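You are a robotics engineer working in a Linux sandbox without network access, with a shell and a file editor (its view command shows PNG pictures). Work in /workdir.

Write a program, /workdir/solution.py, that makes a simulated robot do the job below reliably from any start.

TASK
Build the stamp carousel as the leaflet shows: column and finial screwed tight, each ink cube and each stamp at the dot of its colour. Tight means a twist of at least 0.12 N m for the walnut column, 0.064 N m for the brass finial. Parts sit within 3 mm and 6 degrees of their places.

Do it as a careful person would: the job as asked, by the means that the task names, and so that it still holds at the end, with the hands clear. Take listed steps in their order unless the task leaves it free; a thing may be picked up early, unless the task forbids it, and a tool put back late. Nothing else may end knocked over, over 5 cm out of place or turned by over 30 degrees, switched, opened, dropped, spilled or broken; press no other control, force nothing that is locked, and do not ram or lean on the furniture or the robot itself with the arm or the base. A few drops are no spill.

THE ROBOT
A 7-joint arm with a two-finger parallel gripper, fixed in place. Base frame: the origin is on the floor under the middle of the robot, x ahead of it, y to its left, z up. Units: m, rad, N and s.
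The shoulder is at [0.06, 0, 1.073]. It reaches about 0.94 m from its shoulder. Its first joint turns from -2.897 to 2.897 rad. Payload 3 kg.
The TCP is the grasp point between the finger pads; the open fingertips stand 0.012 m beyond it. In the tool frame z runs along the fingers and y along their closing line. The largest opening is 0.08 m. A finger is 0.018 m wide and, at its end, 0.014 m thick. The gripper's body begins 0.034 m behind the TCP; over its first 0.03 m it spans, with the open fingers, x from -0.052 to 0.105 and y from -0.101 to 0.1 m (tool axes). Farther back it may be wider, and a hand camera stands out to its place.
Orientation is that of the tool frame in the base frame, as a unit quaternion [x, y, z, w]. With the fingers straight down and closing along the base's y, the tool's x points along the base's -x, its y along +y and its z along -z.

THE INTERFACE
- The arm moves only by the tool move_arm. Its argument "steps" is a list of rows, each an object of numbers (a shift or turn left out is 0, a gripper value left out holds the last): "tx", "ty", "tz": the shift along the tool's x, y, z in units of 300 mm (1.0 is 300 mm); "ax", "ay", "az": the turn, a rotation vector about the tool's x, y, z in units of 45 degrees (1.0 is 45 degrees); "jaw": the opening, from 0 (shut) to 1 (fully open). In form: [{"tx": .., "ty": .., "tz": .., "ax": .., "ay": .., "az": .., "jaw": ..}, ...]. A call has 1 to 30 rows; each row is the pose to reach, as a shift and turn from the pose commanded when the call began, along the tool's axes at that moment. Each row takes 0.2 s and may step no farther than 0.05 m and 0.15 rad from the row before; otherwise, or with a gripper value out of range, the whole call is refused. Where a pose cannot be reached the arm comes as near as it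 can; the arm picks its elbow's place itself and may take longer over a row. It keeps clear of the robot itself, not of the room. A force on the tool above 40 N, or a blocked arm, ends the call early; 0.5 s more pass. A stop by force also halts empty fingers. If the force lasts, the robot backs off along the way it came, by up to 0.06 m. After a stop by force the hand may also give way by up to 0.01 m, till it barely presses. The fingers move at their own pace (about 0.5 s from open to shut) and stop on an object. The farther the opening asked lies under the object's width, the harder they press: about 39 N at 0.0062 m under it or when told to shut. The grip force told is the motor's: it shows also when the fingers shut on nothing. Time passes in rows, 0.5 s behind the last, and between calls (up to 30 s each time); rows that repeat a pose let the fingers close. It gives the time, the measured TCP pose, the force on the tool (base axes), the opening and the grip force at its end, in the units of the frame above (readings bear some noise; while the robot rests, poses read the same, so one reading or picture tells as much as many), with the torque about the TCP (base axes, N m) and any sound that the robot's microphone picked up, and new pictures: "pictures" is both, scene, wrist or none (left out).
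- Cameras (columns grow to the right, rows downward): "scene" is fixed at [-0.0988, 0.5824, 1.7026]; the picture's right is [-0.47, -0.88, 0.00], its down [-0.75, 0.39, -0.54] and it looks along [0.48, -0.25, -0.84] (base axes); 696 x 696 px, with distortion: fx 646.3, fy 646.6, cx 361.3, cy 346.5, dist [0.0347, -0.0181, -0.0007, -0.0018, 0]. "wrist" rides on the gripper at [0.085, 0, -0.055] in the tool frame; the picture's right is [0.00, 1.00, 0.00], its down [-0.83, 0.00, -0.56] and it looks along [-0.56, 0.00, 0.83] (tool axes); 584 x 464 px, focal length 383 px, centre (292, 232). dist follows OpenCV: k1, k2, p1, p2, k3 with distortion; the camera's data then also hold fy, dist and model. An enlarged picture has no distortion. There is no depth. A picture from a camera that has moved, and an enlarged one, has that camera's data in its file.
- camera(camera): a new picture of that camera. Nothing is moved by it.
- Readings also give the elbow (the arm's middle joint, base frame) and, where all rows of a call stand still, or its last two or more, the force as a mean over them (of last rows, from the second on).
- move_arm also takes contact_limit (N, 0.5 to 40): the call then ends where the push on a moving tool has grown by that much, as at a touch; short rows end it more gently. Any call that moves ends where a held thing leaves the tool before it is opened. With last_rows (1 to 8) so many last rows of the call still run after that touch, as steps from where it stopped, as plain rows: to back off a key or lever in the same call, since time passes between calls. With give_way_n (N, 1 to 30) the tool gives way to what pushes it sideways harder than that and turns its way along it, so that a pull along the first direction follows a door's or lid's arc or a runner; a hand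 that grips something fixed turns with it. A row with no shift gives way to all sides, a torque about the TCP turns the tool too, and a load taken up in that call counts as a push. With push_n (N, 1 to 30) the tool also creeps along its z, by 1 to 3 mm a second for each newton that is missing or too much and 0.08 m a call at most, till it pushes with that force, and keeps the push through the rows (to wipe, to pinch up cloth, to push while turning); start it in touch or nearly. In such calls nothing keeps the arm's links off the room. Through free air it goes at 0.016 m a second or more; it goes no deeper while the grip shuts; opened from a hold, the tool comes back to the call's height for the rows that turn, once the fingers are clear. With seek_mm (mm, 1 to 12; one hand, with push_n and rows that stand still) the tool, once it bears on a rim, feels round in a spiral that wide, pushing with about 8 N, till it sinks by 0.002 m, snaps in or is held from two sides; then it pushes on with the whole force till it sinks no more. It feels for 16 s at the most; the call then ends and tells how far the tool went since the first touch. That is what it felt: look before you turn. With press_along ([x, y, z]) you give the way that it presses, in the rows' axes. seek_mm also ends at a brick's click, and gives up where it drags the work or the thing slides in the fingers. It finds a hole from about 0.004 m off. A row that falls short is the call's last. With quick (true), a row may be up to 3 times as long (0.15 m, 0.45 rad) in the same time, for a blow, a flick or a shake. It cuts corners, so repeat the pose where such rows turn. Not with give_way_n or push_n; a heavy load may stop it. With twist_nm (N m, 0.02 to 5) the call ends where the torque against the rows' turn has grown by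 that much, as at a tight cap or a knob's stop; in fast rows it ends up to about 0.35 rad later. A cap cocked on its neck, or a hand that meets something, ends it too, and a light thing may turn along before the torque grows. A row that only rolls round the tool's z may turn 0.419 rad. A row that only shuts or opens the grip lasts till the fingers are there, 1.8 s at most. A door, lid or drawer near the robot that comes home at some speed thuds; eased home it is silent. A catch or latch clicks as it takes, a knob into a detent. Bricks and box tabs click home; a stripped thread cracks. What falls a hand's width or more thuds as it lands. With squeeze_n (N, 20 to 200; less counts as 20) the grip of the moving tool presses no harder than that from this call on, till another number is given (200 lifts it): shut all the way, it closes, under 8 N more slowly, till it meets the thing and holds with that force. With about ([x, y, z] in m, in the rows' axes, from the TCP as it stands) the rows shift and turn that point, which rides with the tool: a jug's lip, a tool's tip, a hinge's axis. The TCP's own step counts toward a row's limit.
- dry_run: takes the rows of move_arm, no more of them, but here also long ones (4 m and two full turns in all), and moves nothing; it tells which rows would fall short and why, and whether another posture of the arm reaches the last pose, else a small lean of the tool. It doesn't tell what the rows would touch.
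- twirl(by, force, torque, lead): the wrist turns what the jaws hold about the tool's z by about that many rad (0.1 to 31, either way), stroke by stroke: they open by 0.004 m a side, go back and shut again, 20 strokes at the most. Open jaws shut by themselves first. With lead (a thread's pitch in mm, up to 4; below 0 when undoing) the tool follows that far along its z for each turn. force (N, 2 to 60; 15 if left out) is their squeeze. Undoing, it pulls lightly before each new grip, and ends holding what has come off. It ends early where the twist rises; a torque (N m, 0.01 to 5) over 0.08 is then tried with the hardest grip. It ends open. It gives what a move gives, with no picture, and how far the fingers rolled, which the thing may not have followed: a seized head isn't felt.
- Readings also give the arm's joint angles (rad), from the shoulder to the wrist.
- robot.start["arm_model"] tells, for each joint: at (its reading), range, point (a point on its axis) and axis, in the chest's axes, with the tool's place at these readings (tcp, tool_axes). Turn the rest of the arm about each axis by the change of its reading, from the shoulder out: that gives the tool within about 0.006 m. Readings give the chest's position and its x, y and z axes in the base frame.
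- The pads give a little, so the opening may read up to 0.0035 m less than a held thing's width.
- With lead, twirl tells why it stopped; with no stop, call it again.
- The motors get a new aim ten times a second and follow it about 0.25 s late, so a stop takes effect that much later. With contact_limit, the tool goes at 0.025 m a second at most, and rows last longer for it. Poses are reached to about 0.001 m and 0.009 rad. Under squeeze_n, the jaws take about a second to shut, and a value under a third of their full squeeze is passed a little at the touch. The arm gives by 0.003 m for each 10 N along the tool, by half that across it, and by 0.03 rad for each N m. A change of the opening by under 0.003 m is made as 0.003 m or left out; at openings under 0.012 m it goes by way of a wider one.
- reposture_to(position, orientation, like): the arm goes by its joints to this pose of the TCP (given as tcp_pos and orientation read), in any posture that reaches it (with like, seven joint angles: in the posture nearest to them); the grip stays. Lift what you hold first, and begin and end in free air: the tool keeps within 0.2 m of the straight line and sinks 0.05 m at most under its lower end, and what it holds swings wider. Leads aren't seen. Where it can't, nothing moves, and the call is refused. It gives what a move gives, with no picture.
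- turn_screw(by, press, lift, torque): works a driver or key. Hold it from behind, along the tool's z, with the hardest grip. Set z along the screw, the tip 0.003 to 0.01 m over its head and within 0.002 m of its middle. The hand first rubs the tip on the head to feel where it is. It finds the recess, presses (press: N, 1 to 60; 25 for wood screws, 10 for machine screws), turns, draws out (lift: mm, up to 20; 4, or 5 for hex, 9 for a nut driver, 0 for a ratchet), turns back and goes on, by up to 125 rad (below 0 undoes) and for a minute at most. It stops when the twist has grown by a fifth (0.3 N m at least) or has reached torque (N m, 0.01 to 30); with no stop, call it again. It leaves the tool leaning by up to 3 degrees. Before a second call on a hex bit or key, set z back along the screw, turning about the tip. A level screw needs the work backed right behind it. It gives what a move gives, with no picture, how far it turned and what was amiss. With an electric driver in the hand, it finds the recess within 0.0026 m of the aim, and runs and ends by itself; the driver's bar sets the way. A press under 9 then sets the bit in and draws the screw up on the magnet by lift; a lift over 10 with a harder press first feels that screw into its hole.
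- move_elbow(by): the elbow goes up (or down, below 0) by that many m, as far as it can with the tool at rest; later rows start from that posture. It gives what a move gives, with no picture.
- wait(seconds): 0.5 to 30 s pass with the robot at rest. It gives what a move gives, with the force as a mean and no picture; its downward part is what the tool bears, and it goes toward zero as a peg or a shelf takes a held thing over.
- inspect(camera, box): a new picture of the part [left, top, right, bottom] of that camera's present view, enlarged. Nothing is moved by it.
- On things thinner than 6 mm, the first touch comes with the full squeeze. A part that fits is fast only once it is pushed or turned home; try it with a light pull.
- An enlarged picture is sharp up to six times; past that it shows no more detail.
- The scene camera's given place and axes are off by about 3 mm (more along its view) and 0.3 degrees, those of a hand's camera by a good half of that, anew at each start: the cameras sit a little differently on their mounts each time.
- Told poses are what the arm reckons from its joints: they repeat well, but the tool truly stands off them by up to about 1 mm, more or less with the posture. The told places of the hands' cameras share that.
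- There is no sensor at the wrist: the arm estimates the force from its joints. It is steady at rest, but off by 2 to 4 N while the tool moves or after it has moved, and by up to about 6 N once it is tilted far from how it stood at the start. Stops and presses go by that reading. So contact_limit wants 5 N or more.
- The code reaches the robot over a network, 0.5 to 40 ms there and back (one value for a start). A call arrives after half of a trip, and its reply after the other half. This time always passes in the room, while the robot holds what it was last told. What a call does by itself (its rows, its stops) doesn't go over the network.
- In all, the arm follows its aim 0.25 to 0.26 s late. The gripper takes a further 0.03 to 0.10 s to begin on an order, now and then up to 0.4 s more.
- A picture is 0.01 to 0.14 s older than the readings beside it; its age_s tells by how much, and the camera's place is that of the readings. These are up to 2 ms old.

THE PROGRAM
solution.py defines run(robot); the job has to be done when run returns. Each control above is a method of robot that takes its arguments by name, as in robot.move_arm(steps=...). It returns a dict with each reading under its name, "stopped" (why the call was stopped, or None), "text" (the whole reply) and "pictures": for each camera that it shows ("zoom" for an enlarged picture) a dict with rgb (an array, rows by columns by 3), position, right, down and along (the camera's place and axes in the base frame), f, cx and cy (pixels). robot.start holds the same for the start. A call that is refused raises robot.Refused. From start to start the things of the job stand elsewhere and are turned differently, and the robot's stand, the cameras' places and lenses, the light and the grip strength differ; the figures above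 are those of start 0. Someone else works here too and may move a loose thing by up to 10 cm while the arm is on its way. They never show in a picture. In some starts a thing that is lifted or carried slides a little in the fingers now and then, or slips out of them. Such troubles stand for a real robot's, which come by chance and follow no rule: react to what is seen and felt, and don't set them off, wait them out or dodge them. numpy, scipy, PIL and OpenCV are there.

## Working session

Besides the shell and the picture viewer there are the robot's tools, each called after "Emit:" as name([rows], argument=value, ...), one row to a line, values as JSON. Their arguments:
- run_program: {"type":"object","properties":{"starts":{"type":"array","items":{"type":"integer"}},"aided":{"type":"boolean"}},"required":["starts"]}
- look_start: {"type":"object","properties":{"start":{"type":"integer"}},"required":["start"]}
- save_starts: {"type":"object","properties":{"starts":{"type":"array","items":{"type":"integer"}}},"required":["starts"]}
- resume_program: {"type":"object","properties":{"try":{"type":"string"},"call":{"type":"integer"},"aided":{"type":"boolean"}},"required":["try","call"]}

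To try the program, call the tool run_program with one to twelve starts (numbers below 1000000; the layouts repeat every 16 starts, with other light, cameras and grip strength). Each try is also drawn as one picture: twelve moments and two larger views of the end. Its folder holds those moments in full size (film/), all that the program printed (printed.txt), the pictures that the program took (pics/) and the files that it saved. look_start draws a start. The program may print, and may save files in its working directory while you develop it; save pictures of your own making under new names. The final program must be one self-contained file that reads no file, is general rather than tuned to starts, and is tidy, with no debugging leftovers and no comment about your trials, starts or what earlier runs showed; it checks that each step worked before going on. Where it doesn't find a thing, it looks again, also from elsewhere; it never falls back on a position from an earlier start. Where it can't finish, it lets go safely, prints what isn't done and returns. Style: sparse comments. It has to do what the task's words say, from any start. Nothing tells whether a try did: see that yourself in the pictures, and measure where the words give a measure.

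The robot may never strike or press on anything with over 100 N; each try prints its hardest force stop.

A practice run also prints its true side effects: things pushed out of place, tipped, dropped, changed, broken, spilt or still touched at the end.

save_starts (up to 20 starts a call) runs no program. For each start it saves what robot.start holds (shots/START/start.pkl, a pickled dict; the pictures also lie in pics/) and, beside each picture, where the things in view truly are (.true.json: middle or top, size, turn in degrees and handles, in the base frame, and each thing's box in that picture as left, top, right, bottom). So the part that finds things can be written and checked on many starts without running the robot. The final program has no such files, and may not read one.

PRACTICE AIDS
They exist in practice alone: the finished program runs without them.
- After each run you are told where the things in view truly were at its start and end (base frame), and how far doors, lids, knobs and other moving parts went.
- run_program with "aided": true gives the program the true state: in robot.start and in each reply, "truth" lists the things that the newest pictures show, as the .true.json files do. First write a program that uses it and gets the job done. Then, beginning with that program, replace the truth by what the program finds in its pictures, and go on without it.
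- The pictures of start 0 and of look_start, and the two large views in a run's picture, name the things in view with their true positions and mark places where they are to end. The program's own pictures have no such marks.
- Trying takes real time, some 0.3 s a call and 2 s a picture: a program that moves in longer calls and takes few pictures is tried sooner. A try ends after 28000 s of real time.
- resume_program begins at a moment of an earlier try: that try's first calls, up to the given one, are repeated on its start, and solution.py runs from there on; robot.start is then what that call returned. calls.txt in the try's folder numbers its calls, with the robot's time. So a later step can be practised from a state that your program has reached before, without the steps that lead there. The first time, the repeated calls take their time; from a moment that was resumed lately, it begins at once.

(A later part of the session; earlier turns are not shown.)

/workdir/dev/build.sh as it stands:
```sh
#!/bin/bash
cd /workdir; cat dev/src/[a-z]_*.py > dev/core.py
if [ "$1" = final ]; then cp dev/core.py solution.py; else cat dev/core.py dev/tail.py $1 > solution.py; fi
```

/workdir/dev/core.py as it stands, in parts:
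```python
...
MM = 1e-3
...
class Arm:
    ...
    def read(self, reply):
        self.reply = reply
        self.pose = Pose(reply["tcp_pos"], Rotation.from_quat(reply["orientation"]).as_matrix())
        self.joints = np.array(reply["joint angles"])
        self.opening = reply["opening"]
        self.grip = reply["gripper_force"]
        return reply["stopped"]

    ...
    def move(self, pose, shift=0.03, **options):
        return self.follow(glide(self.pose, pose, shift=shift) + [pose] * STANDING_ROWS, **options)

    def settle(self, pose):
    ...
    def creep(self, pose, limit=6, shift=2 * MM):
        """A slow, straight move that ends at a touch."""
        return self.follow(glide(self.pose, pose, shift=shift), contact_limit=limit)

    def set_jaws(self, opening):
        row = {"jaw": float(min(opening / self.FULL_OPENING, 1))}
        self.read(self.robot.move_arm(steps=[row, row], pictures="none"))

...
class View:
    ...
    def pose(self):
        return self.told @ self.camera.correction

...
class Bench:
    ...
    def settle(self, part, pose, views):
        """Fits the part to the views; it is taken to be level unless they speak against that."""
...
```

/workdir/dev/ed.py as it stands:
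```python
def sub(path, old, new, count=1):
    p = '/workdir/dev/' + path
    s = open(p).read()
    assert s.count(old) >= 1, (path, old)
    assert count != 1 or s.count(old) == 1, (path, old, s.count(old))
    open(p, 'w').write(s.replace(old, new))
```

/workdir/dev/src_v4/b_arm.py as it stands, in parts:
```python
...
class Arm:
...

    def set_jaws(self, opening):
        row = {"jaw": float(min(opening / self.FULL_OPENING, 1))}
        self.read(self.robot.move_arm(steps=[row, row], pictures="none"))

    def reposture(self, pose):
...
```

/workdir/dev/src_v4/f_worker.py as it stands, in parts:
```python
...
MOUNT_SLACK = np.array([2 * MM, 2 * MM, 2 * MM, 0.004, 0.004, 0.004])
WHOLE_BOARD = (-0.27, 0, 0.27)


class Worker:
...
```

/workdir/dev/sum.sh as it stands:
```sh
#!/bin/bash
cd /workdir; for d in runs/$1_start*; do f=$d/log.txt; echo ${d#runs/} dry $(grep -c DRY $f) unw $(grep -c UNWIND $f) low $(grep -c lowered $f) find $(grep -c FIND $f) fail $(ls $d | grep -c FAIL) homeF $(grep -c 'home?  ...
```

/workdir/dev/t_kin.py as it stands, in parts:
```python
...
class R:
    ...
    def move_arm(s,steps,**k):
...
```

Emit:
run_program(starts=[94126,74126,110,126,105,103])

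```text
start 94126: the program ran to its end; ended at 1481 s after 882 calls; force stops 0; side effects: none; picture: runs/050_start94126/film.png
truly, at the start (base frame, m): carousel foot middle [0.134, 0.475, 0.764], turned 0.0 degrees; red ink cube middle [-0.001, 0.48, 0.759], turned 8.0 degrees; green ink cube middle [-0.056, 0.334, 0.759], turned 137.0 degrees; blue ink cube middle [-0.001, 0.55, 0.759], turned 8.0 degrees; black ink cube middle [0.023, 0.335, 0.759], turned 47.0 degrees; notched wheel middle [-0.178, 0.508, 0.759], turned -105.0 degrees; pink flower stamp middle [0.438, 0.586, 0.781], turned -159.0 degrees; orange flower stamp middle [0.349, 0.385, 0.781], turned 0.0 degrees; yellow flower stamp middle [0.449, 0.46, 0.781], turned 0.0 degrees; green flower stamp middle [0.423, 0.378, 0.781], turned 144.0 degrees; blue flower stamp middle [0.349, 0.545, 0.781], turned 0.0 degrees; purple flower stamp middle [0.354, 0.465, 0.781], turned 0.0 degrees; walnut column middle [0.269, 0.535, 0.811], turned 0.0 degrees; brass finial middle [0.251, 0.291, 0.75], turned -124.0 degrees
truly, at the end (base frame, m): carousel foot middle [0.134, 0.475, 0.764], turned 0.0 degrees; red ink cube middle [0.09, 0.432, 0.771], turned -1.0 degrees; green ink cube middle [0.178, 0.432, 0.771], turned 89.0 degrees; blue ink cube middle [0.178, 0.519, 0.771], turned -90.0 degrees; black ink cube middle [0.09, 0.52, 0.771], turned 0.0 degrees; notched wheel middle [0.135, 0.475, 0.872], turned -11.0 degrees; pink flower stamp middle [0.124, 0.417, 0.853], turned 171.0 degrees; orange flower stamp middle [0.179, 0.435, 0.853], turned 50.0 degrees; yellow flower stamp middle [0.192, 0.496, 0.853], turned 109.0 degrees; green flower stamp middle [0.146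, 0.536, 0.853], turned 2.0 degrees; blue flower stamp middle [0.089, 0.514, 0.853], turned -106.0 degrees; purple flower stamp middle [0.077, 0.456, 0.853], turned -86.0 degrees; walnut column middle [0.134, 0.475, 0.829], turned 60.0 degrees; brass finial middle [0.134, 0.475, 0.893], turned 155.0 degrees; teal craft board middle [0.134, 0.465, 0.751], turned 0.0 degrees
Mishap: the green stamp slipped out of the fingers
The carousel is built.

start 74126: the program ran to its end; ended at 1410 s after 840 calls; force stops 0; side effects: none; picture: runs/050_start74126/film.png
truly, at the start (base frame, m): carousel foot middle [0.134, 0.475, 0.764], turned 0.0 degrees; red ink cube middle [-0.001, 0.48, 0.759], turned 8.0 degrees; green ink cube middle [-0.056, 0.334, 0.759], turned 137.0 degrees; blue ink cube middle [-0.001, 0.55, 0.759], turned 8.0 degrees; black ink cube middle [0.023, 0.335, 0.759], turned 47.0 degrees; notched wheel middle [-0.178, 0.508, 0.759], turned -105.0 degrees; pink flower stamp middle [0.438, 0.586, 0.781], turned -158.0 degrees; orange flower stamp middle [0.349, 0.385, 0.781], turned 0.0 degrees; yellow flower stamp middle [0.449, 0.46, 0.781], turned 0.0 degrees; green flower stamp middle [0.423, 0.378, 0.781], turned 144.0 degrees; blue flower stamp middle [0.349, 0.545, 0.781], turned 0.0 degrees; purple flower stamp middle [0.354, 0.465, 0.781], turned 0.0 degrees; walnut column middle [0.269, 0.535, 0.811], turned 0.0 degrees; brass finial middle [0.251, 0.291, 0.75], turned -124.0 degrees; teal craft board middle [0.134, 0.465, 0.751], turned 0.0 degrees
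truly, at the end (base frame, m): carousel foot middle [0.134, 0.476, 0.764], turned 0.0 degrees; red ink cube middle [0.09, 0.431, 0.771], turned 0.0 degrees; green ink cube middle [0.178, 0.432, 0.771], turned 89.0 degrees; blue ink cube middle [0.178, 0.519, 0.771], turned -90.0 degrees; black ink cube middle [0.09, 0.519, 0.771], turned 0.0 degrees; notched wheel middle [0.134, 0.476, 0.872], turned 1.0 degrees; pink flower stamp middle [0.134, 0.417, 0.853], turned -174.0 degrees; orange flower stamp middle [0.188, 0.448, 0.853], turned 46.0 degrees; yellow flower stamp middle [0.185, 0.509, 0.853], turned 105.0 degrees; green flower stamp middle [0.133, 0.536, 0.853], turned -35.0 degrees; blue flower stamp middle [0.081, 0.506, 0.853], turned -117.0 degrees; purple flower stamp middle [0.082, 0.446, 0.853], turned -74.0 degrees; walnut column middle [0.134, 0.476, 0.829], turned 60.0 degrees; brass finial middle [0.134, 0.476, 0.893], turned 156.0 degrees; teal craft board middle [0.134, 0.465, 0.751], turned 0.0 degrees
Mishap: the yellow stamp slipped out of the fingers
The carousel is built.

start 110: the program ran to its end; ended at 1433 s after 822 calls; force stops 0; side effects: none; picture: runs/050_start110/film.png
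truly, at the start (base frame, m): carousel foot middle [0.134, 0.475, 0.764], turned 0.0 degrees; red ink cube middle [-0.001, 0.48, 0.759], turned 8.0 degrees; green ink cube middle [-0.056, 0.334, 0.759], turned 137.0 degrees; blue ink cube middle [-0.001, 0.55, 0.759], turned 8.0 degrees; black ink cube middle [0.023, 0.335, 0.759], turned 47.0 degrees; notched wheel middle [-0.178, 0.508, 0.759], turned -105.0 degrees; pink flower stamp middle [0.438, 0.586, 0.781], turned -159.0 degrees; orange flower stamp middle [0.349, 0.385, 0.781], turned 0.0 degrees; yellow flower stamp middle [0.449, 0.46, 0.781], turned 0.0 degrees; green flower stamp middle [0.423, 0.378, 0.781], turned 144.0 degrees; blue flower stamp middle [0.349, 0.545, 0.781], turned 0.0 degrees; purple flower stamp middle [0.354, 0.465, 0.781], turned 0.0 degrees; walnut column middle [0.269, 0.535, 0.811], turned 0.0 degrees; brass finial middle [0.251, 0.291, 0.75], turned -124.0 degrees; teal craft board middle [0.134, 0.465, 0.751], turned 0.0 degrees; leaflet middle [0.112, 0.825, 0.873], turned 2.0 degrees
truly, at the end (base frame, m): carousel foot middle [0.135, 0.475, 0.764], turned 0.0 degrees; red ink cube middle [0.091, 0.431, 0.771], turned -1.0 degrees; green ink cube middle [0.179, 0.431, 0.771], turned 90.0 degrees; blue ink cube middle [0.179, 0.518, 0.771], turned -90.0 degrees; black ink cube middle [0.091, 0.519, 0.771], turned -1.0 degrees; notched wheel middle [0.134, 0.475, 0.872], turned -5.0 degrees; pink flower stamp middle [0.128, 0.415, 0.853], turned -179.0 degrees; orange flower stamp middle [0.184, 0.441, 0.853], turned 69.0 degrees; yellow flower stamp middle [0.189, 0.501, 0.853], turned 130.0 degrees; green flower stamp middle [0.139, 0.535, 0.853], turned -41.0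 degrees; blue flower stamp middle [0.086, 0.509, 0.853], turned -121.0 degrees; purple flower stamp middle [0.08, 0.45, 0.853], turned -81.0 degrees; walnut column middle [0.135, 0.475, 0.829], turned 60.0 degrees; brass finial middle [0.135, 0.475, 0.893], turned 156.0 degrees; teal craft board middle [0.134, 0.465, 0.751], turned 0.0 degrees
The carousel is built.

start 126: the program ran to its end; ended at 1414 s after 845 calls; force stops 0; side effects: none; picture: runs/050_start126/film.png
truly, at the start (base frame, m): carousel foot middle [0.134, 0.475, 0.764], turned 0.0 degrees; red ink cube middle [-0.001, 0.48, 0.759], turned 8.0 degrees; green ink cube middle [-0.056, 0.334, 0.759], turned 137.0 degrees; blue ink cube middle [-0.001, 0.55, 0.759], turned 8.0 degrees; black ink cube middle [0.023, 0.335, 0.759], turned 47.0 degrees; notched wheel middle [-0.178, 0.508, 0.759], turned -105.0 degrees; pink flower stamp middle [0.438, 0.586, 0.781], turned -158.0 degrees; orange flower stamp middle [0.349, 0.385, 0.781], turned 0.0 degrees; yellow flower stamp middle [0.449, 0.46, 0.781], turned 0.0 degrees; green flower stamp middle [0.423, 0.378, 0.781], turned 144.0 degrees; blue flower stamp middle [0.349, 0.545, 0.781], turned 0.0 degrees; purple flower stamp middle [0.354, 0.465, 0.781], turned 0.0 degrees; walnut column middle [0.269, 0.535, 0.811], turned 0.0 degrees; brass finial middle [0.251, 0.291, 0.75], turned -124.0 degrees; teal craft board middle [0.134, 0.465, 0.751], turned 0.0 degrees
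truly, at the end (base frame, m): carousel foot middle [0.134, 0.475, 0.764], turned 0.0 degrees; red ink cube middle [0.091, 0.431, 0.771], turned -90.0 degrees; green ink cube middle [0.179, 0.431, 0.771], turned 90.0 degrees; blue ink cube middle [0.179, 0.519, 0.771], turned -91.0 degrees; black ink cube middle [0.09, 0.519, 0.771], turned 0.0 degrees; notched wheel middle [0.134, 0.475, 0.872], turned -8.0 degrees; pink flower stamp middle [0.127, 0.416, 0.853], turned 180.0 degrees; orange flower stamp middle [0.183, 0.44, 0.853], turned 54.0 degrees; yellow flower stamp middle [0.19, 0.499, 0.853], turned 113.0 degrees; green flower stamp middle [0.143, 0.535, 0.853], turned -43.0 degrees; blue flower stamp middle [0.087, 0.512, 0.853], turned -102.0 degrees; purple flower stamp middle [0.079, 0.453, 0.853], turned -82.0 degrees; walnut column middle [0.134, 0.475, 0.829], turned 60.0 degrees; brass finial middle [0.134, 0.475, 0.893], turned -115.0 degrees; teal craft board middle [0.134, 0.465, 0.751], turned 0.0 degrees
Mishap: stopped in row 2: the arm was blocked (arm near the robot's body); the commanded pose is now the measured one
The carousel is built.

start 105: the program ran to its end; ended at 1388 s after 851 calls; force stops 1, the hardest at 102 N; side effects: none; picture: runs/050_start105/film.png
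truly, at the start (base frame, m): carousel foot middle [0.17, 0.511, 0.764], turned 0.0 degrees; red ink cube middle [0.035, 0.516, 0.759], turned 8.0 degrees; green ink cube middle [-0.011, 0.389, 0.759], turned 113.0 degrees; blue ink cube middle [0.022, 0.63, 0.759], turned 54.0 degrees; black ink cube middle [0.011, 0.458, 0.759], turned 166.0 degrees; notched wheel middle [-0.162, 0.473, 0.759], turned 56.0 degrees; pink flower stamp middle [0.48, 0.576, 0.781], turned 0.0 degrees; orange flower stamp middle [0.368, 0.384, 0.781], turned 38.0 degrees; yellow flower stamp middle [0.503, 0.484, 0.781], turned -174.0 degrees; green flower stamp middle [0.437, 0.375, 0.781], turned 126.0 degrees; blue flower stamp middle [0.385, 0.581, 0.781], turned 0.0 degrees; purple flower stamp middle [0.39, 0.501, 0.781], turned 0.0 degrees; walnut column middle [0.305, 0.571, 0.811], turned 0.0 degrees; brass finial middle [0.305, 0.451, 0.759], turned 0.0 degrees; teal craft board middle [0.17, 0.501, 0.751], turned 0.0 degrees
truly, at the end (base frame, m): carousel foot middle [0.17, 0.51, 0.764], turned 0.0 degrees; red ink cube middle [0.125, 0.466, 0.771], turned 0.0 degrees; green ink cube middle [0.213, 0.466, 0.771], turned 90.0 degrees; blue ink cube middle [0.214, 0.554, 0.771], turned -89.0 degrees; black ink cube middle [0.126, 0.554, 0.771], turned 179.0 degrees; notched wheel middle [0.17, 0.51, 0.872], turned -8.0 degrees; pink flower stamp middle [0.161, 0.451, 0.853], turned -9.0 degrees; orange flower stamp middle [0.217, 0.472, 0.853], turned 88.0 degrees; yellow flower stamp middle [0.226, 0.535, 0.853], turned -59.0 degrees; green flower stamp middle [0.179, 0.57, 0.853], turned -64.0 degrees; blue flower stamp middle [0.122, 0.548, 0.853], turned -123.0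 degrees; purple flower stamp middle [0.114, 0.488, 0.853], turned -81.0 degrees; walnut column middle [0.17, 0.51, 0.829], turned 59.0 degrees; brass finial middle [0.17, 0.51, 0.893], turned -1.0 degrees; teal craft board middle [0.17, 0.501, 0.751], turned 0.0 degrees
Mishap: the green cube slipped out of the fingers
Mishap: the wheel slipped out of the fingers
Mishap: the wheel slipped out of the fingers
The carousel is built.

start 103: the program ran to its end; ended at 1304 s after 770 calls; force stops 0; side effects: none; picture: runs/050_start103/film.png
truly, at the start (base frame, m): carousel foot middle [0.134, 0.617, 0.764], turned 0.0 degrees; red ink cube middle [-0.033, 0.537, 0.759], turned -51.0 degrees; green ink cube middle [-0.115, 0.456, 0.756], turned -129.0 degrees; blue ink cube middle [-0.001, 0.692, 0.759], turned 8.0 degrees; black ink cube middle [-0.004, 0.472, 0.759], turned -86.0 degrees; notched wheel middle [-0.18, 0.587, 0.759], turned -144.0 degrees; pink flower stamp middle [0.442, 0.704, 0.781], turned -30.0 degrees; orange flower stamp middle [0.366, 0.508, 0.781], turned 38.0 degrees; yellow flower stamp middle [0.47, 0.584, 0.781], turned 172.0 degrees; green flower stamp middle [0.467, 0.503, 0.781], turned 36.0 degrees; blue flower stamp middle [0.371, 0.71, 0.781], turned -6.0 degrees; purple flower stamp middle [0.373, 0.588, 0.781], turned 26.0 degrees; walnut column middle [0.269, 0.677, 0.811], turned 0.0 degrees; brass finial middle [0.231, 0.484, 0.759], turned -173.0 degrees; teal craft board middle [0.134, 0.607, 0.751], turned 0.0 degrees
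truly, at the end (base frame, m): carousel foot middle [0.134, 0.617, 0.764], turned 0.0 degrees; red ink cube middle [0.09, 0.572, 0.771], turned -90.0 degrees; green ink cube middle [0.178, 0.573, 0.771], turned 90.0 degrees; blue ink cube middle [0.178, 0.661, 0.771], turned -90.0 degrees; black ink cube middle [0.09, 0.66, 0.771], turned -180.0 degrees; notched wheel middle [0.134, 0.617, 0.872], turned -39.0 degrees; pink flower stamp middle [0.095, 0.57, 0.853], turned -87.0 degrees; orange flower stamp middle [0.156, 0.562, 0.853], turned 52.0 degrees; yellow flower stamp middle [0.193, 0.608, 0.853], turned -116.0 degrees; green flower stamp middle [0.172, 0.663, 0.853], turned 176.0 degrees; blue flower stamp middle [0.112, 0.673, 0.853], turned 158.0 degrees; purple flower stamp middle [0.076, 0.627, 0.853], turned -79.0 degrees; walnut column middle [0.134, 0.617, 0.829], turned 47.0 degrees; brass finial middle [0.134, 0.617, 0.893], turned -124.0 degrees; teal craft board middle [0.134, 0.607, 0.751], turned 0.0 degrees
The carousel is built.
```

```bash
cd /workdir; dev/sum.sh 050; f=runs/050_start105/log.txt; grep -nE "force on|leant|hardest|stopped" $f | grep -v "TOUCH\|torque asked" | cut -c1-330; n=$(grep -nE "force on" $f | head -1 | cut -d: -f1); echo; sed -n "$((n-25)),$((n+14))p" $f | cut -c1-260
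```

```text
050_start103 dry 0 unw 2 low 14 find 0 fail 0 homeF 0 tr 0 770 1303.8 END cpu 57
050_start105 dry 0 unw 7 low 13 find 0 fail 0 homeF 0 tr 3 851 1387.6 END cpu 65
050_start110 dry 0 unw 5 low 16 find 0 fail 0 homeF 0 tr 0 822 1433.2 END cpu 64
050_start126 dry 0 unw 7 low 16 find 1 fail 1 homeF 0 tr 1 845 1413.7 END cpu 69
050_start74126 dry 0 unw 7 low 16 find 0 fail 0 homeF 0 tr 1 840 1409.9 END cpu 67
050_start94126 dry 0 unw 7 low 18 find 0 fail 0 homeF 0 tr 1 882 1480.8 END cpu 67
41: 148  189.3     move_arm [ 97.8 426.9 827.4] F [0.7, 0.5, 1.8] op 0.0 ['stopped in row 4: the held thing left the tool'] q [ 1.2  0.2  0.3  2.6 -0.2  0.3 -0.2]
109: 364  570.5     move_arm [-162.1  473.3  781.3] F [2.2, 1.5, 0.6] op 0.0283 ['stopped in row 3: the force on the tool passed its limit at 102 N (the readings are from after the stop)'] q [ 1.9  0.5  0.1  2.3 -0.2  0.4 -0.8]
123: 397  613.1     move_arm [-69.2 483.7 932.2] F [-1.4, 3.9, 1.2] op 0.0 ['heard: thud', 'stopped in row 4: the held thing left the tool'] q [ 1.1  0.1  0.8  2.4 -0.1  0.7 -0.7]

 258  331.7   home? True red cube [-0.1  0.4 -1.1]
 258  331.7 STEP install walnut column
 260  333.6  UNWIND [ 2.2  0.2 -0.9  2.3  0.3  0.7 -0.4]
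 262  338.5     reposture_to [ 265.4  478.2 1049. ] F [0.4, 3.6, 0.4] op 0.0801 [] q [ 1.3 -0.1 -0.1  2.2 -0.   1.   1.2]
 270  347.2   see walnut column e0.76 c0.17 [305.2 570.5 811.3] t0.0 y-15.0
 271  347.2  take walnut column 104 [0. 0.] aside 0 lean 0
 279  358.3   opening 0.0112 38.6
 284  363.8   load walnut column e0.73 d [-0.1 -0.5  2. ] rot [ 0.1 -0.  -0.1] p [ -0.2  -0.5 112.7] 
 285  363.8   see foot e0.65 c0.87 [169.6 510.9 764.3] t0.0 y0.1
 290  371.8     move_arm [169.7 510.2 885.5] F [1.0, 1.6, 2.1] op 0.0112 ['stopped in row 7: TOUCH'] q [ 0.9  0.2  0.4  2.3 -0.2  0.6 -1.3]
 290  371.8   lowered to 0.0
 292  376.9     move_arm [169.7 510.3 885. ] F [1.1, 2.1, -2.5] op 0.0112 ['stopped in row 4: TOUCH'] q [ 1.1  0.2  0.2  2.3 -0.1  0.6  0.6]
 293  378.1   caught True
 304  431.5     twirl [169.  510.5 866.6] F [-0.1, 2.2, -0.8] op 0.042 ['fingers rolled: 10.001', 'strokes: 5'] q [ 0.8  0.3  0.6  2.3 -0.3  0.6 -0.9]
 311  476.3     twirl [169.7 510.1 865.5] F [-0.1, 2.9, -0.2] op 0.042 ['fingers rolled: 10.001', 'strokes: 5'] q [ 0.7  0.3  0.7  2.3 -0.4  0.6 -0.9]
 321  501.7     twirl [169.8 510.3 864.7] F [0.5, 2.9, 2.1] op 0.042 ['fingers rolled: 2.723', 'strokes: 3', 'stopped: the twist at the wrist rose to the torque asked for'] q [ 0.9  0.3  0.4  2.3 -0.2  0.6  0.5]
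 330  524.2     twirl [169.7 510.4 865.1] F [1.9, 1.9, -0.5] op 0.042 ['fingers rolled: 0.017', 'strokes: 2', 'stopped: the twist at the wrist rose to the torque asked for'] q [ 0.6  0.4  0.7  2.3 -0.4  0.6 -1.4]
 341  539.0   see walnut column e0.66 c0.22 [170.1 510.7 829.2] t0.0 y1.8
 341  539.0   home? True walnut column [ 0.4  0.2 -0.6]
 341  539.0 STEP install wheel
 347  546.8  UNWIND [ 1.3  0.5  0.7  2.3 -0.5  0.5  1.8]
 349  553.4     reposture_to [  -6.4  515.4 1049.3] F [0.2, 1.3, -0.7] op 0.0801 [] q [ 1.5 -0.1  0.1  2.2  0.   1.  -0.9]
 353  556.6   see wheel e0.69 c0.99 [-161.5  473.1  759.8] t0.0 y145.7
 354  556.6  take wheel 13 [0. 0.] aside 0 lean 0
 363  569.5   opening 0.0274 39.1
 364  570.5     move_arm [-162.1  473.3  781.3] F [2.2, 1.5, 0.6] op 0.0283 ['stopped in row 3: the force on the tool passed its limit at 102 N (the readings are from after the stop)'] q [ 1.9  0.5  0.1  2.3 -0.2  0.4 -0.8]
 364  570.5 TROUBLE the wheel slipped out of the fingers
 377  585.6   see wheel e0.70 c1.00 [-161.7  473.2  760.5] t0.0 y143.9
 377  585.6   see foot e0.67 c1.00 [169.1 510.9 764.3] t0.1 y0.0
 377  585.6   see yellow stamp e0.59 c0.79 [503.2 485.2 779.6] t0.0 y-16.2
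 377  585.6   see orange stamp e0.59 c0.86 [368.3 384.6 781.7] t0.0 y3.8
 377  585.6   see pink stamp e0.66 c0.86 [478.4 576.  781.7] t0.0 y-2.5
 377  585.6   see purple stamp e0.60 c0.83 [388.8 500.6 781. ] t0.0 y0.1
 377  585.6   see blue stamp e0.66 c0.91 [383.2 581.7 779.2] t0.0 y-0.7
 377  585.6   see green stamp e0.60 c0.76 [436.4 375.4 781.1] t0.0 y17.3
 377  585.6   see brass finial e0.58 c0.53 [304.1 450.7 757.4] t0.0 y-14.9
 387  601.5   see wheel e0.67 c0.99 [-161.6  473.6  759.6] t0.0 y143.9
 388  601.5  take wheel 13 [0. 0.] aside 0 lean 0
 393  608.7   opening 0.0274 38.7
 397  613.1     move_arm [-69.2 483.7 932.2] F [-1.4, 3.9, 1.2] op 0.0 ['heard: thud', 'stopped in row 4: the held thing left the tool'] q [ 1.1  0.1  0.8  2.4 -0.1  0.7 -0.7]
```

```bash
cd /workdir; f=runs/050_start126/log.txt; n=$(grep -n "blocked" $f | head -1 | cut -d: -f1); sed -n "$((n-16)),$((n+10))p" $f | cut -c1-260; grep -c leant runs/050*/log.txt
```

```text
runs/050_start103/log.txt:0
runs/050_start105/log.txt:0
runs/050_start110/log.txt:0
runs/050_start126/log.txt:0
runs/050_start74126/log.txt:0
runs/050_start94126/log.txt:0sed: invalid option -- '1'
Usage: sed [OPTION]... {script-only-if-no-other-script} [input-file]...

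  -n, --quiet, --silent
                 suppress automatic printing of pattern space
      --debug
                 annotate program execution
  -e script, --expression=script
                 add the script to the commands to be executed
  -f script-file, --file=script-file
                 add the contents of script-file to the commands to be executed
  --follow-symlinks
                 follow symlinks when processing in place
  -i[SUFFIX], --in-place[=SUFFIX]
                 edit files in place (makes backup if SUFFIX supplied)
  -l N, --line-length=N
                 specify the desired line-wrap length for the 'l' command
  --posix
                 disable all GNU extensions.
  -E, -r, --regexp-extended
                 use extended regular expressions in the script
                 (for portability use POSIX -E).
  -s, --separate
                 consider files as separate rather than as a single,
                 continuous long stream.
      --sandbox
                 operate in sandbox mode (disable e/r/w commands).
  -u, --unbuffered
                 load minimal amounts of data from the input files and flush
                 the output buffers more often
  -z, --null-data
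                 separate lines by NUL characters
      --help     display this help and exit
      --version  output version information and exit

If no -e, --expression, -f, or --file option is given, then the first
non-option argument is taken as the sed script to interpret.  All
remaining arguments are names of input files; if no input files are
specified, then the standard input is read.

GNU sed home page: <https://www.gnu.org/software/sed/>.
General help using GNU software: <https://www.gnu.org/gethelp/>.
```

```bash
cd /workdir; f=runs/050_start126/log.txt; grep -n -B14 -A8 "blocked" $f | cut -c1-240; echo; sed -n 352,368p runs/050_start105/calls.txt; echo; for d in runs/*/log.txt; do grep -A1 "take wheel" $d | grep opening | awk -v d=$d '{printf "%s/%s ", $4, $5}'; done; echo; grep -h "force on the tool passed" runs/*/log.txt | cut -c1-200
```

```text
1-   0    0.0 STEP survey
2:   6    3.3     move_arm [-168.3  457.2 1076.7] F [0.6, 0.5, 0.7] op 0.0801 ["stopped in row 2: the arm was blocked (arm near the robot's body)"] q [ 1.7 -0.1  0.3  2.2  0.1  1.1  2. ]
3:   6    3.3 TROUBLE stopped in row 2: the arm was blocked (arm near the robot's body); the commanded pose is now the measured one
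4-   9    4.2  UNWIND [ 1.7 -0.1  0.3  2.2  0.1  1.1  2. ]
5-  11    8.6     reposture_to [  -7.4  515.2 1052.8] F [-0.1, 0.7, 0.0] op 0.0801 [] q [ 1.5 -0.1  0.2  2.2  0.   1.   0.5]
6-  21   17.2   see foot e0.56 c1.00 [132.  475.9 760.7] t0.0 y0.2
7-  22   17.2   see wheel e0.69 c0.96 [-180.6  508.1  755.7] t0.0 y-14.9
8-  22   17.2   see yellow stamp e0.64 c0.83 [446.6 461.6 777.5] t0.0 y-0.8
9-  22   17.2   see orange stamp e0.64 c0.66 [346.6 386.3 778. ] t0.0 y-0.9
10-  22   17.2   see pink stamp e0.66 c0.79 [434.9 586.9 777.2] t0.0 y3.7
11-  22   17.2   see purple stamp e0.63 c0.83 [351.5 466.1 777.3] t0.0 y-5.0

352 556.6 s move_arm
353 556.6 s inspect
354 557.4 s dry_run
355 558.5 s move_arm
356 558.5 s dry_run
357 559.8 s move_arm
358 562.7 s move_arm
359 564.0 s move_arm
360 565.3 s move_arm
361 566.6 s move_arm
362 567.9 s move_arm
363 569.5 s move_arm
364 570.5 s move_arm
365 571.6 s move_arm
366 573.5 s move_arm
367 574.6 s move_arm
368 574.7 s dry_run

0.0294/24.8 0.0283/24.5 0.029/24.9 0.0273/29.2 0.0291/29.0 0.0294/32.2 0.0289/22.5 0.0292/28.0 0.0291/32.0 0.0291/26.6 0.0296/22.0 0.0291/21.7 0.0288/32.1 0.0276/24.3 0.0295/25.8 0.0283/25.0 0.0294/24.0 0.029/41.3 0.0285/43.9 0.0283/25.8 0.0273/41.1 0.0294/41.0 0.0273/42.6 0.029/24.1 0.0286/24.8 0.0289/40.7 0.0274/30.3 0.0292/28.7 0.0289/43.9 0.0275/21.8 0.0291/44.1 0.0273/35.5 0.0276/21.1 0.0295/20.4 0.0293/23.6 0.0286/29.0 0.0295/22.7 0.0273/45.3 0.0293/43.9 0.0274/39.2 0.0284/23.9 0.0292/39.8 0.029/40.4 0.029/22.9 0.0286/23.4 0.0272/41.9 0.0292/23.3 0.0294/21.7 0.0291/35.1 0.0292/31.2 0.0273/38.5 0.0273/38.7 0.0274/24.7 0.0273/25.4 0.0285/32.3 0.0274/31.7 0.0292/34.1 0.0282/37.7 0.0294/22.1 0.0288/35.2 0.0292/22.1 0.0294/22.4 0.0273/43.8 0.0285/21.7 0.0295/26.2 0.0273/35.5 0.0293/21.8 0.0292/27.8 0.0294/29.2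 0.0294/32.9 0.0294/32.8 0.0294/33.1 0.0275/32.8 0.0274/39.1 0.0274/38.7 0.0274/39.3 0.0293/43.6 0.0294/25.5 0.0294/33.0 0.0295/34.3 
fine2 239.1 [0.4142 0.4277 0.7741] F [-0.4, 1.0, 0.2] T [-0.06, 0.05, 0.12] op 0.0493 0.2 q [ 0.   -0.66] stopped in row 1: the force on the tool passed its limit at 50 N (the readings are from after 
  47   60.1     move_arm [277.2 467.6 766.9] F [-0.1, 0.0, 1.2] q [ 1.3  0.5 -0.2  2.3  0.2  0.4  1. ] op 0.0 ["joints allow a turn about the tool's z of: [1.745, -5.585]", 'stopped in row 12: the for
 364  570.5     move_arm [-162.1  473.3  781.3] F [2.2, 1.5, 0.6] op 0.0283 ['stopped in row 3: the force on the tool passed its limit at 102 N (the readings are from after the stop)'] q [ 1.9  0.5  0
```

```bash
cd /workdir; cat > solution.py <<'E'
def run(robot):
    print(robot.start["text"])
    r = robot.camera(camera="wrist")
    r = robot.camera(camera="scene")
E
```

```text
(no output)
```

Emit:
resume_program(try="050_start105", call=363)

```text
start 105: the program ran to its end; ended at 570 s after 2 calls; force stops 0; side effects: carousel wheel is still touched; picture: runs/051_start105/film.png
truly, at the start (base frame, m): carousel foot middle [0.17, 0.511, 0.764], turned 0.0 degrees; red ink cube middle [0.035, 0.516, 0.759], turned 8.0 degrees; green ink cube middle [-0.011, 0.389, 0.759], turned 113.0 degrees; blue ink cube middle [0.022, 0.63, 0.759], turned 54.0 degrees; black ink cube middle [0.011, 0.458, 0.759], turned 166.0 degrees; notched wheel middle [-0.162, 0.473, 0.759], turned 56.0 degrees; pink flower stamp middle [0.48, 0.576, 0.781], turned 0.0 degrees; orange flower stamp middle [0.368, 0.384, 0.781], turned 38.0 degrees; yellow flower stamp middle [0.503, 0.484, 0.781], turned -174.0 degrees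; green flower stamp middle [0.437, 0.375, 0.781], turned 126.0 degrees; blue flower stamp middle [0.385, 0.581, 0.781], turned 0.0 degrees; purple flower stamp middle [0.39, 0.501, 0.781], turned 0.0 degrees; walnut column middle [0.305, 0.571, 0.811], turned 0.0 degrees; brass finial middle [0.305, 0.451, 0.759], turned 0.0 degrees; teal craft board middle [0.17, 0.501, 0.751], turned 0.0 degrees
truly, at the end (base frame, m): carousel foot middle [0.17, 0.511, 0.764], turned 0.0 degrees; green ink cube middle [0.214, 0.466, 0.771], turned 90.0 degrees; blue ink cube middle [0.214, 0.555, 0.771], turned -89.0 degrees; notched wheel middle [-0.162, 0.473, 0.759], turned 54.0 degrees; pink flower stamp middle [0.48, 0.576, 0.781], turned 0.0 degrees; blue flower stamp middle [0.385, 0.581, 0.781], turned 0.0 degrees; purple flower stamp middle [0.39, 0.501, 0.781], turned 0.0 degrees; walnut column middle [0.17, 0.511, 0.829], turned 59.0 degrees; teal craft board middle [0.17, 0.501, 0.751], turned 0.0 degrees
clock: 569.5
tcp_pos: [-0.1617, 0.4725, 0.7696]
orientation: [0.992, -0.125, 0.002, 0.0]
contact_force: [1.9, 0.6, 2.6]
mean force: [1.7, 1.32, 0.23]
torque: [-0.36, 0.5, 0.05]
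opening: 0.0274
gripper_force: 38.8
joint angles: [1.868, 0.511, 0.12, 2.283, -0.176, 0.358, -0.752]
elbow: [-0.0149, 0.213, 1.3081]
joints allow a turn about the tool's z of: [0.524, -3.491]
chest position: [-0.0, 0.0001, 1.0731]
chest axes: [[1.0, 0.0, 0.0], [0.0, 1.0, 0.0], [0.0, 0.0, 1.0]]
```

Emit:
resume_program(try="050_start105", call=364)

```text
start 105: the program ran to its end; ended at 571 s after 2 calls; force stops 0; side effects: carousel wheel is still touched; picture: runs/052_start105/film.png
truly, at the start (base frame, m): carousel foot middle [0.17, 0.511, 0.764], turned 0.0 degrees; red ink cube middle [0.035, 0.516, 0.759], turned 8.0 degrees; green ink cube middle [-0.011, 0.389, 0.759], turned 113.0 degrees; blue ink cube middle [0.022, 0.63, 0.759], turned 54.0 degrees; black ink cube middle [0.011, 0.458, 0.759], turned 166.0 degrees; notched wheel middle [-0.162, 0.473, 0.759], turned 56.0 degrees; pink flower stamp middle [0.48, 0.576, 0.781], turned 0.0 degrees; orange flower stamp middle [0.368, 0.384, 0.781], turned 38.0 degrees; yellow flower stamp middle [0.503, 0.484, 0.781], turned -174.0 degrees; green flower stamp middle [0.437, 0.375, 0.781], turned 126.0 degrees; blue flower stamp middle [0.385, 0.581, 0.781], turned 0.0 degrees; purple flower stamp middle [0.39, 0.501, 0.781], turned 0.0 degrees; walnut column middle [0.305, 0.571, 0.811], turned 0.0 degrees; brass finial middle [0.305, 0.451, 0.759], turned 0.0 degrees; teal craft board middle [0.17, 0.501, 0.751], turned 0.0 degrees
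truly, at the end (base frame, m): notched wheel middle [-0.162, 0.473, 0.781], turned 54.0 degrees; pink flower stamp middle [0.48, 0.576, 0.781], turned 0.0 degrees; blue flower stamp middle [0.385, 0.581, 0.781], turned 0.0 degrees; purple flower stamp middle [0.39, 0.501, 0.781], turned 0.0 degrees; walnut column middle [0.17, 0.511, 0.829], turned 59.0 degrees; teal craft board middle [0.17, 0.501, 0.751], turned 0.0 degrees
clock: 571.2
tcp_pos: [-0.1617, 0.4727, 0.7918]
orientation: [0.992, -0.125, 0.002, 0.0]
contact_force: [0.9, 2.5, 0.2]
mean force: [0.72, 2.54, 0.21]
torque: [-0.06, 0.14, -0.12]
opening: 0.0274
gripper_force: 38.8
joint angles: [1.85, 0.454, 0.141, 2.297, -0.164, 0.401, -0.763]
elbow: [-0.0089, 0.201, 1.3211]
joints allow a turn about the tool's z of: [1.047, -3.491]
chest position: [-0.0, 0.0001, 1.0731]
chest axes: [[1.0, 0.0, 0.0], [0.0, 1.0, 0.0], [0.0, 0.0, 1.0]]
```

```bash
cd /workdir; cp dev/final_v4.py solution.py; ls runs/051*/pics runs/052*/pics
```

```text
runs/051_start105/pics:
410_wrist.json
410_wrist.png
411_scene.json
411_scene.png

runs/052_start105/pics:
412_wrist.json
412_wrist.png
413_scene.json
413_scene.png
```

```bash
cd /workdir; cat > dev/x_lift.py <<'E'

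def run(robot):
    arm = Arm.__new__(Arm); arm.robot = robot; arm.read(robot.start)
    low = arm.pose
    keep = lambda: [l[:110] for l in arm.reply["text"].split("\n") if l.startswith(("stopped", "heard", "hardest"))]
    quiet = 0
    for i in range(90):
        op, gr = arm.opening, arm.grip
        s = arm.move(arm.pose + Z * 22 * MM, shift=8 * MM)
        if s or arm.grip < 3:
            print(i, "LIFT", op, gr, "->", np.round((arm.pose.p - low.p) * 1e3, 1), arm.opening, arm.grip, keep())
            arm.set_jaws(0.05); arm.move(low + Z * 10 * MM, shift=8 * MM); arm.creep(low, 8)
        else:
            quiet += 1
            s = arm.creep(low + -Z * 1 * MM, 6)
            if s and "as much as was asked" not in s: print(i, "LOWER", np.round((arm.pose.p - low.p) * 1e3, 1), arm.opening, arm.grip, keep())
            arm.set_jaws(0.043)
        arm.settle(low)
        arm.set_jaws(0)
        if not 0.026 < arm.opening < 0.031: print(i, "lost it", arm.opening); break
    print("quiet", quiet)
E
dev/build.sh dev/x_lift.py
```

```text
(no output)
```

Emit:
resume_program(try="050_start105", call=363)

```text
start 105: the program ran to its end; ended at 1507 s after 600 calls; force stops 0; side effects: carousel wheel is still touched; picture: runs/053_start105/film.png
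truly, at the start (base frame, m): carousel foot middle [0.17, 0.511, 0.764], turned 0.0 degrees; red ink cube middle [0.035, 0.516, 0.759], turned 8.0 degrees; green ink cube middle [-0.011, 0.389, 0.759], turned 113.0 degrees; blue ink cube middle [0.022, 0.63, 0.759], turned 54.0 degrees; black ink cube middle [0.011, 0.458, 0.759], turned 166.0 degrees; notched wheel middle [-0.162, 0.473, 0.759], turned 56.0 degrees; pink flower stamp middle [0.48, 0.576, 0.781], turned 0.0 degrees; orange flower stamp middle [0.368, 0.384, 0.781], turned 38.0 degrees; yellow flower stamp middle [0.503, 0.484, 0.781], turned -174.0 degrees; green flower stamp middle [0.437, 0.375, 0.781], turned 126.0 degrees; blue flower stamp middle [0.385, 0.581, 0.781], turned 0.0 degrees; purple flower stamp middle [0.39, 0.501, 0.781], turned 0.0 degrees; walnut column middle [0.305, 0.571, 0.811], turned 0.0 degrees; brass finial middle [0.305, 0.451, 0.759], turned 0.0 degrees; teal craft board middle [0.17, 0.501, 0.751], turned 0.0 degrees
truly, at the end (base frame, m): carousel foot middle [0.17, 0.511, 0.764], turned 0.0 degrees; green ink cube middle [0.214, 0.466, 0.771], turned 90.0 degrees; notched wheel middle [-0.168, 0.474, 0.759], turned 54.0 degrees; pink flower stamp middle [0.48, 0.576, 0.781], turned 0.0 degrees; blue flower stamp middle [0.385, 0.581, 0.781], turned 0.0 degrees; purple flower stamp middle [0.39, 0.501, 0.781], turned 0.0 degrees; walnut column middle [0.17, 0.511, 0.829], turned 59.0 degrees; brass finial middle [0.305, 0.451, 0.759], turned 0.0 degrees; teal craft board middle [0.17, 0.501, 0.751], turned 0.0 degrees
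5 LIFT 0.0274 39.0 -> [ 0.7 -0.1 22.1] 0.0 27.0 ['stopped in row 5: the held thing left the tool; the commanded pose is now the measured one']
8 LIFT 0.0274 38.9 -> [ 0.2 -0.1 21.7] 0.0 26.9 ['stopped in row 5: the held thing left the tool; the commanded pose is now the measured one']
29 LIFT 0.0272 38.5 -> [-0.3 -0.3 22.2] 0.0 29.3 ['stopped in row 6: the held thing left the tool; the commanded pose is now the measured one']
30 LIFT 0.0272 39.5 -> [-0.3  0.6 21.7] 0.0 30.3 ['stopped in row 6: the held thing left the tool; the commanded pose is now the measured one']
quiet 86
```

```bash
cd /workdir; cp dev/final_v4.py solution.py; md5sum solution.py
```

```text
7ea72ef8aa8dd61f919db43470b500ed  solution.py
```

```bash
cd /workdir/dev; python3 - <<'E'
from ed import sub
sub('src/b_arm.py','''    def set_jaws(self, opening):
        row = {"jaw": float(min(opening / self.FULL_OPENING, 1))}
        self.read(self.robot.move_arm(steps=[row, row], pictures="none"))
''','''    def set_jaws(self, opening, squeeze=200):
        row = {"jaw": float(min(opening / self.FULL_OPENING, 1))}
        self.read(self.robot.move_arm(steps=[row, row], squeeze_n=squeeze, pictures="none"))
''')
sub('src/f_worker.py','''        arm.set_jaws(0)
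''','''        arm.set_jaws(0, CARRYING_SQUEEZE)
''')
sub('src/f_worker.py','''WHOLE_BOARD = (-0.27, 0, 0.27)
''','''WHOLE_BOARD = (-0.27, 0, 0.27)
CARRYING_SQUEEZE = 25  # a part that snags should slide in the fingers rather than be forced
''')
E
cd ..; grep -n "set_jaws" dev/src/*.py | cut -c1-120; dev/build.sh
```

```text
dev/src/b_arm.py:142:    def set_jaws(self, opening, squeeze=200):
dev/src/f_worker.py:140:        self.arm.set_jaws(Arm.FULL_OPENING)
dev/src/f_worker.py:236:            self.arm.set_jaws(Arm.FULL_OPENING)
dev/src/f_worker.py:275:        arm.set_jaws(grasp.opening)
dev/src/f_worker.py:285:        arm.set_jaws(0, CARRYING_SQUEEZE)
dev/src/f_worker.py:339:        self.arm.set_jaws(self.grasp.opening)
dev/src/g_job.py:131:            arm.set_jaws(42 * MM)
dev/src/g_job.py:138:                arm.set_jaws(42 * MM)
dev/src/g_job.py:216:        arm.set_jaws(arm.opening + JAW_ROOM)
dev/src/g_job.py:218:        arm.set_jaws(Arm.FULL_OPENING)
```

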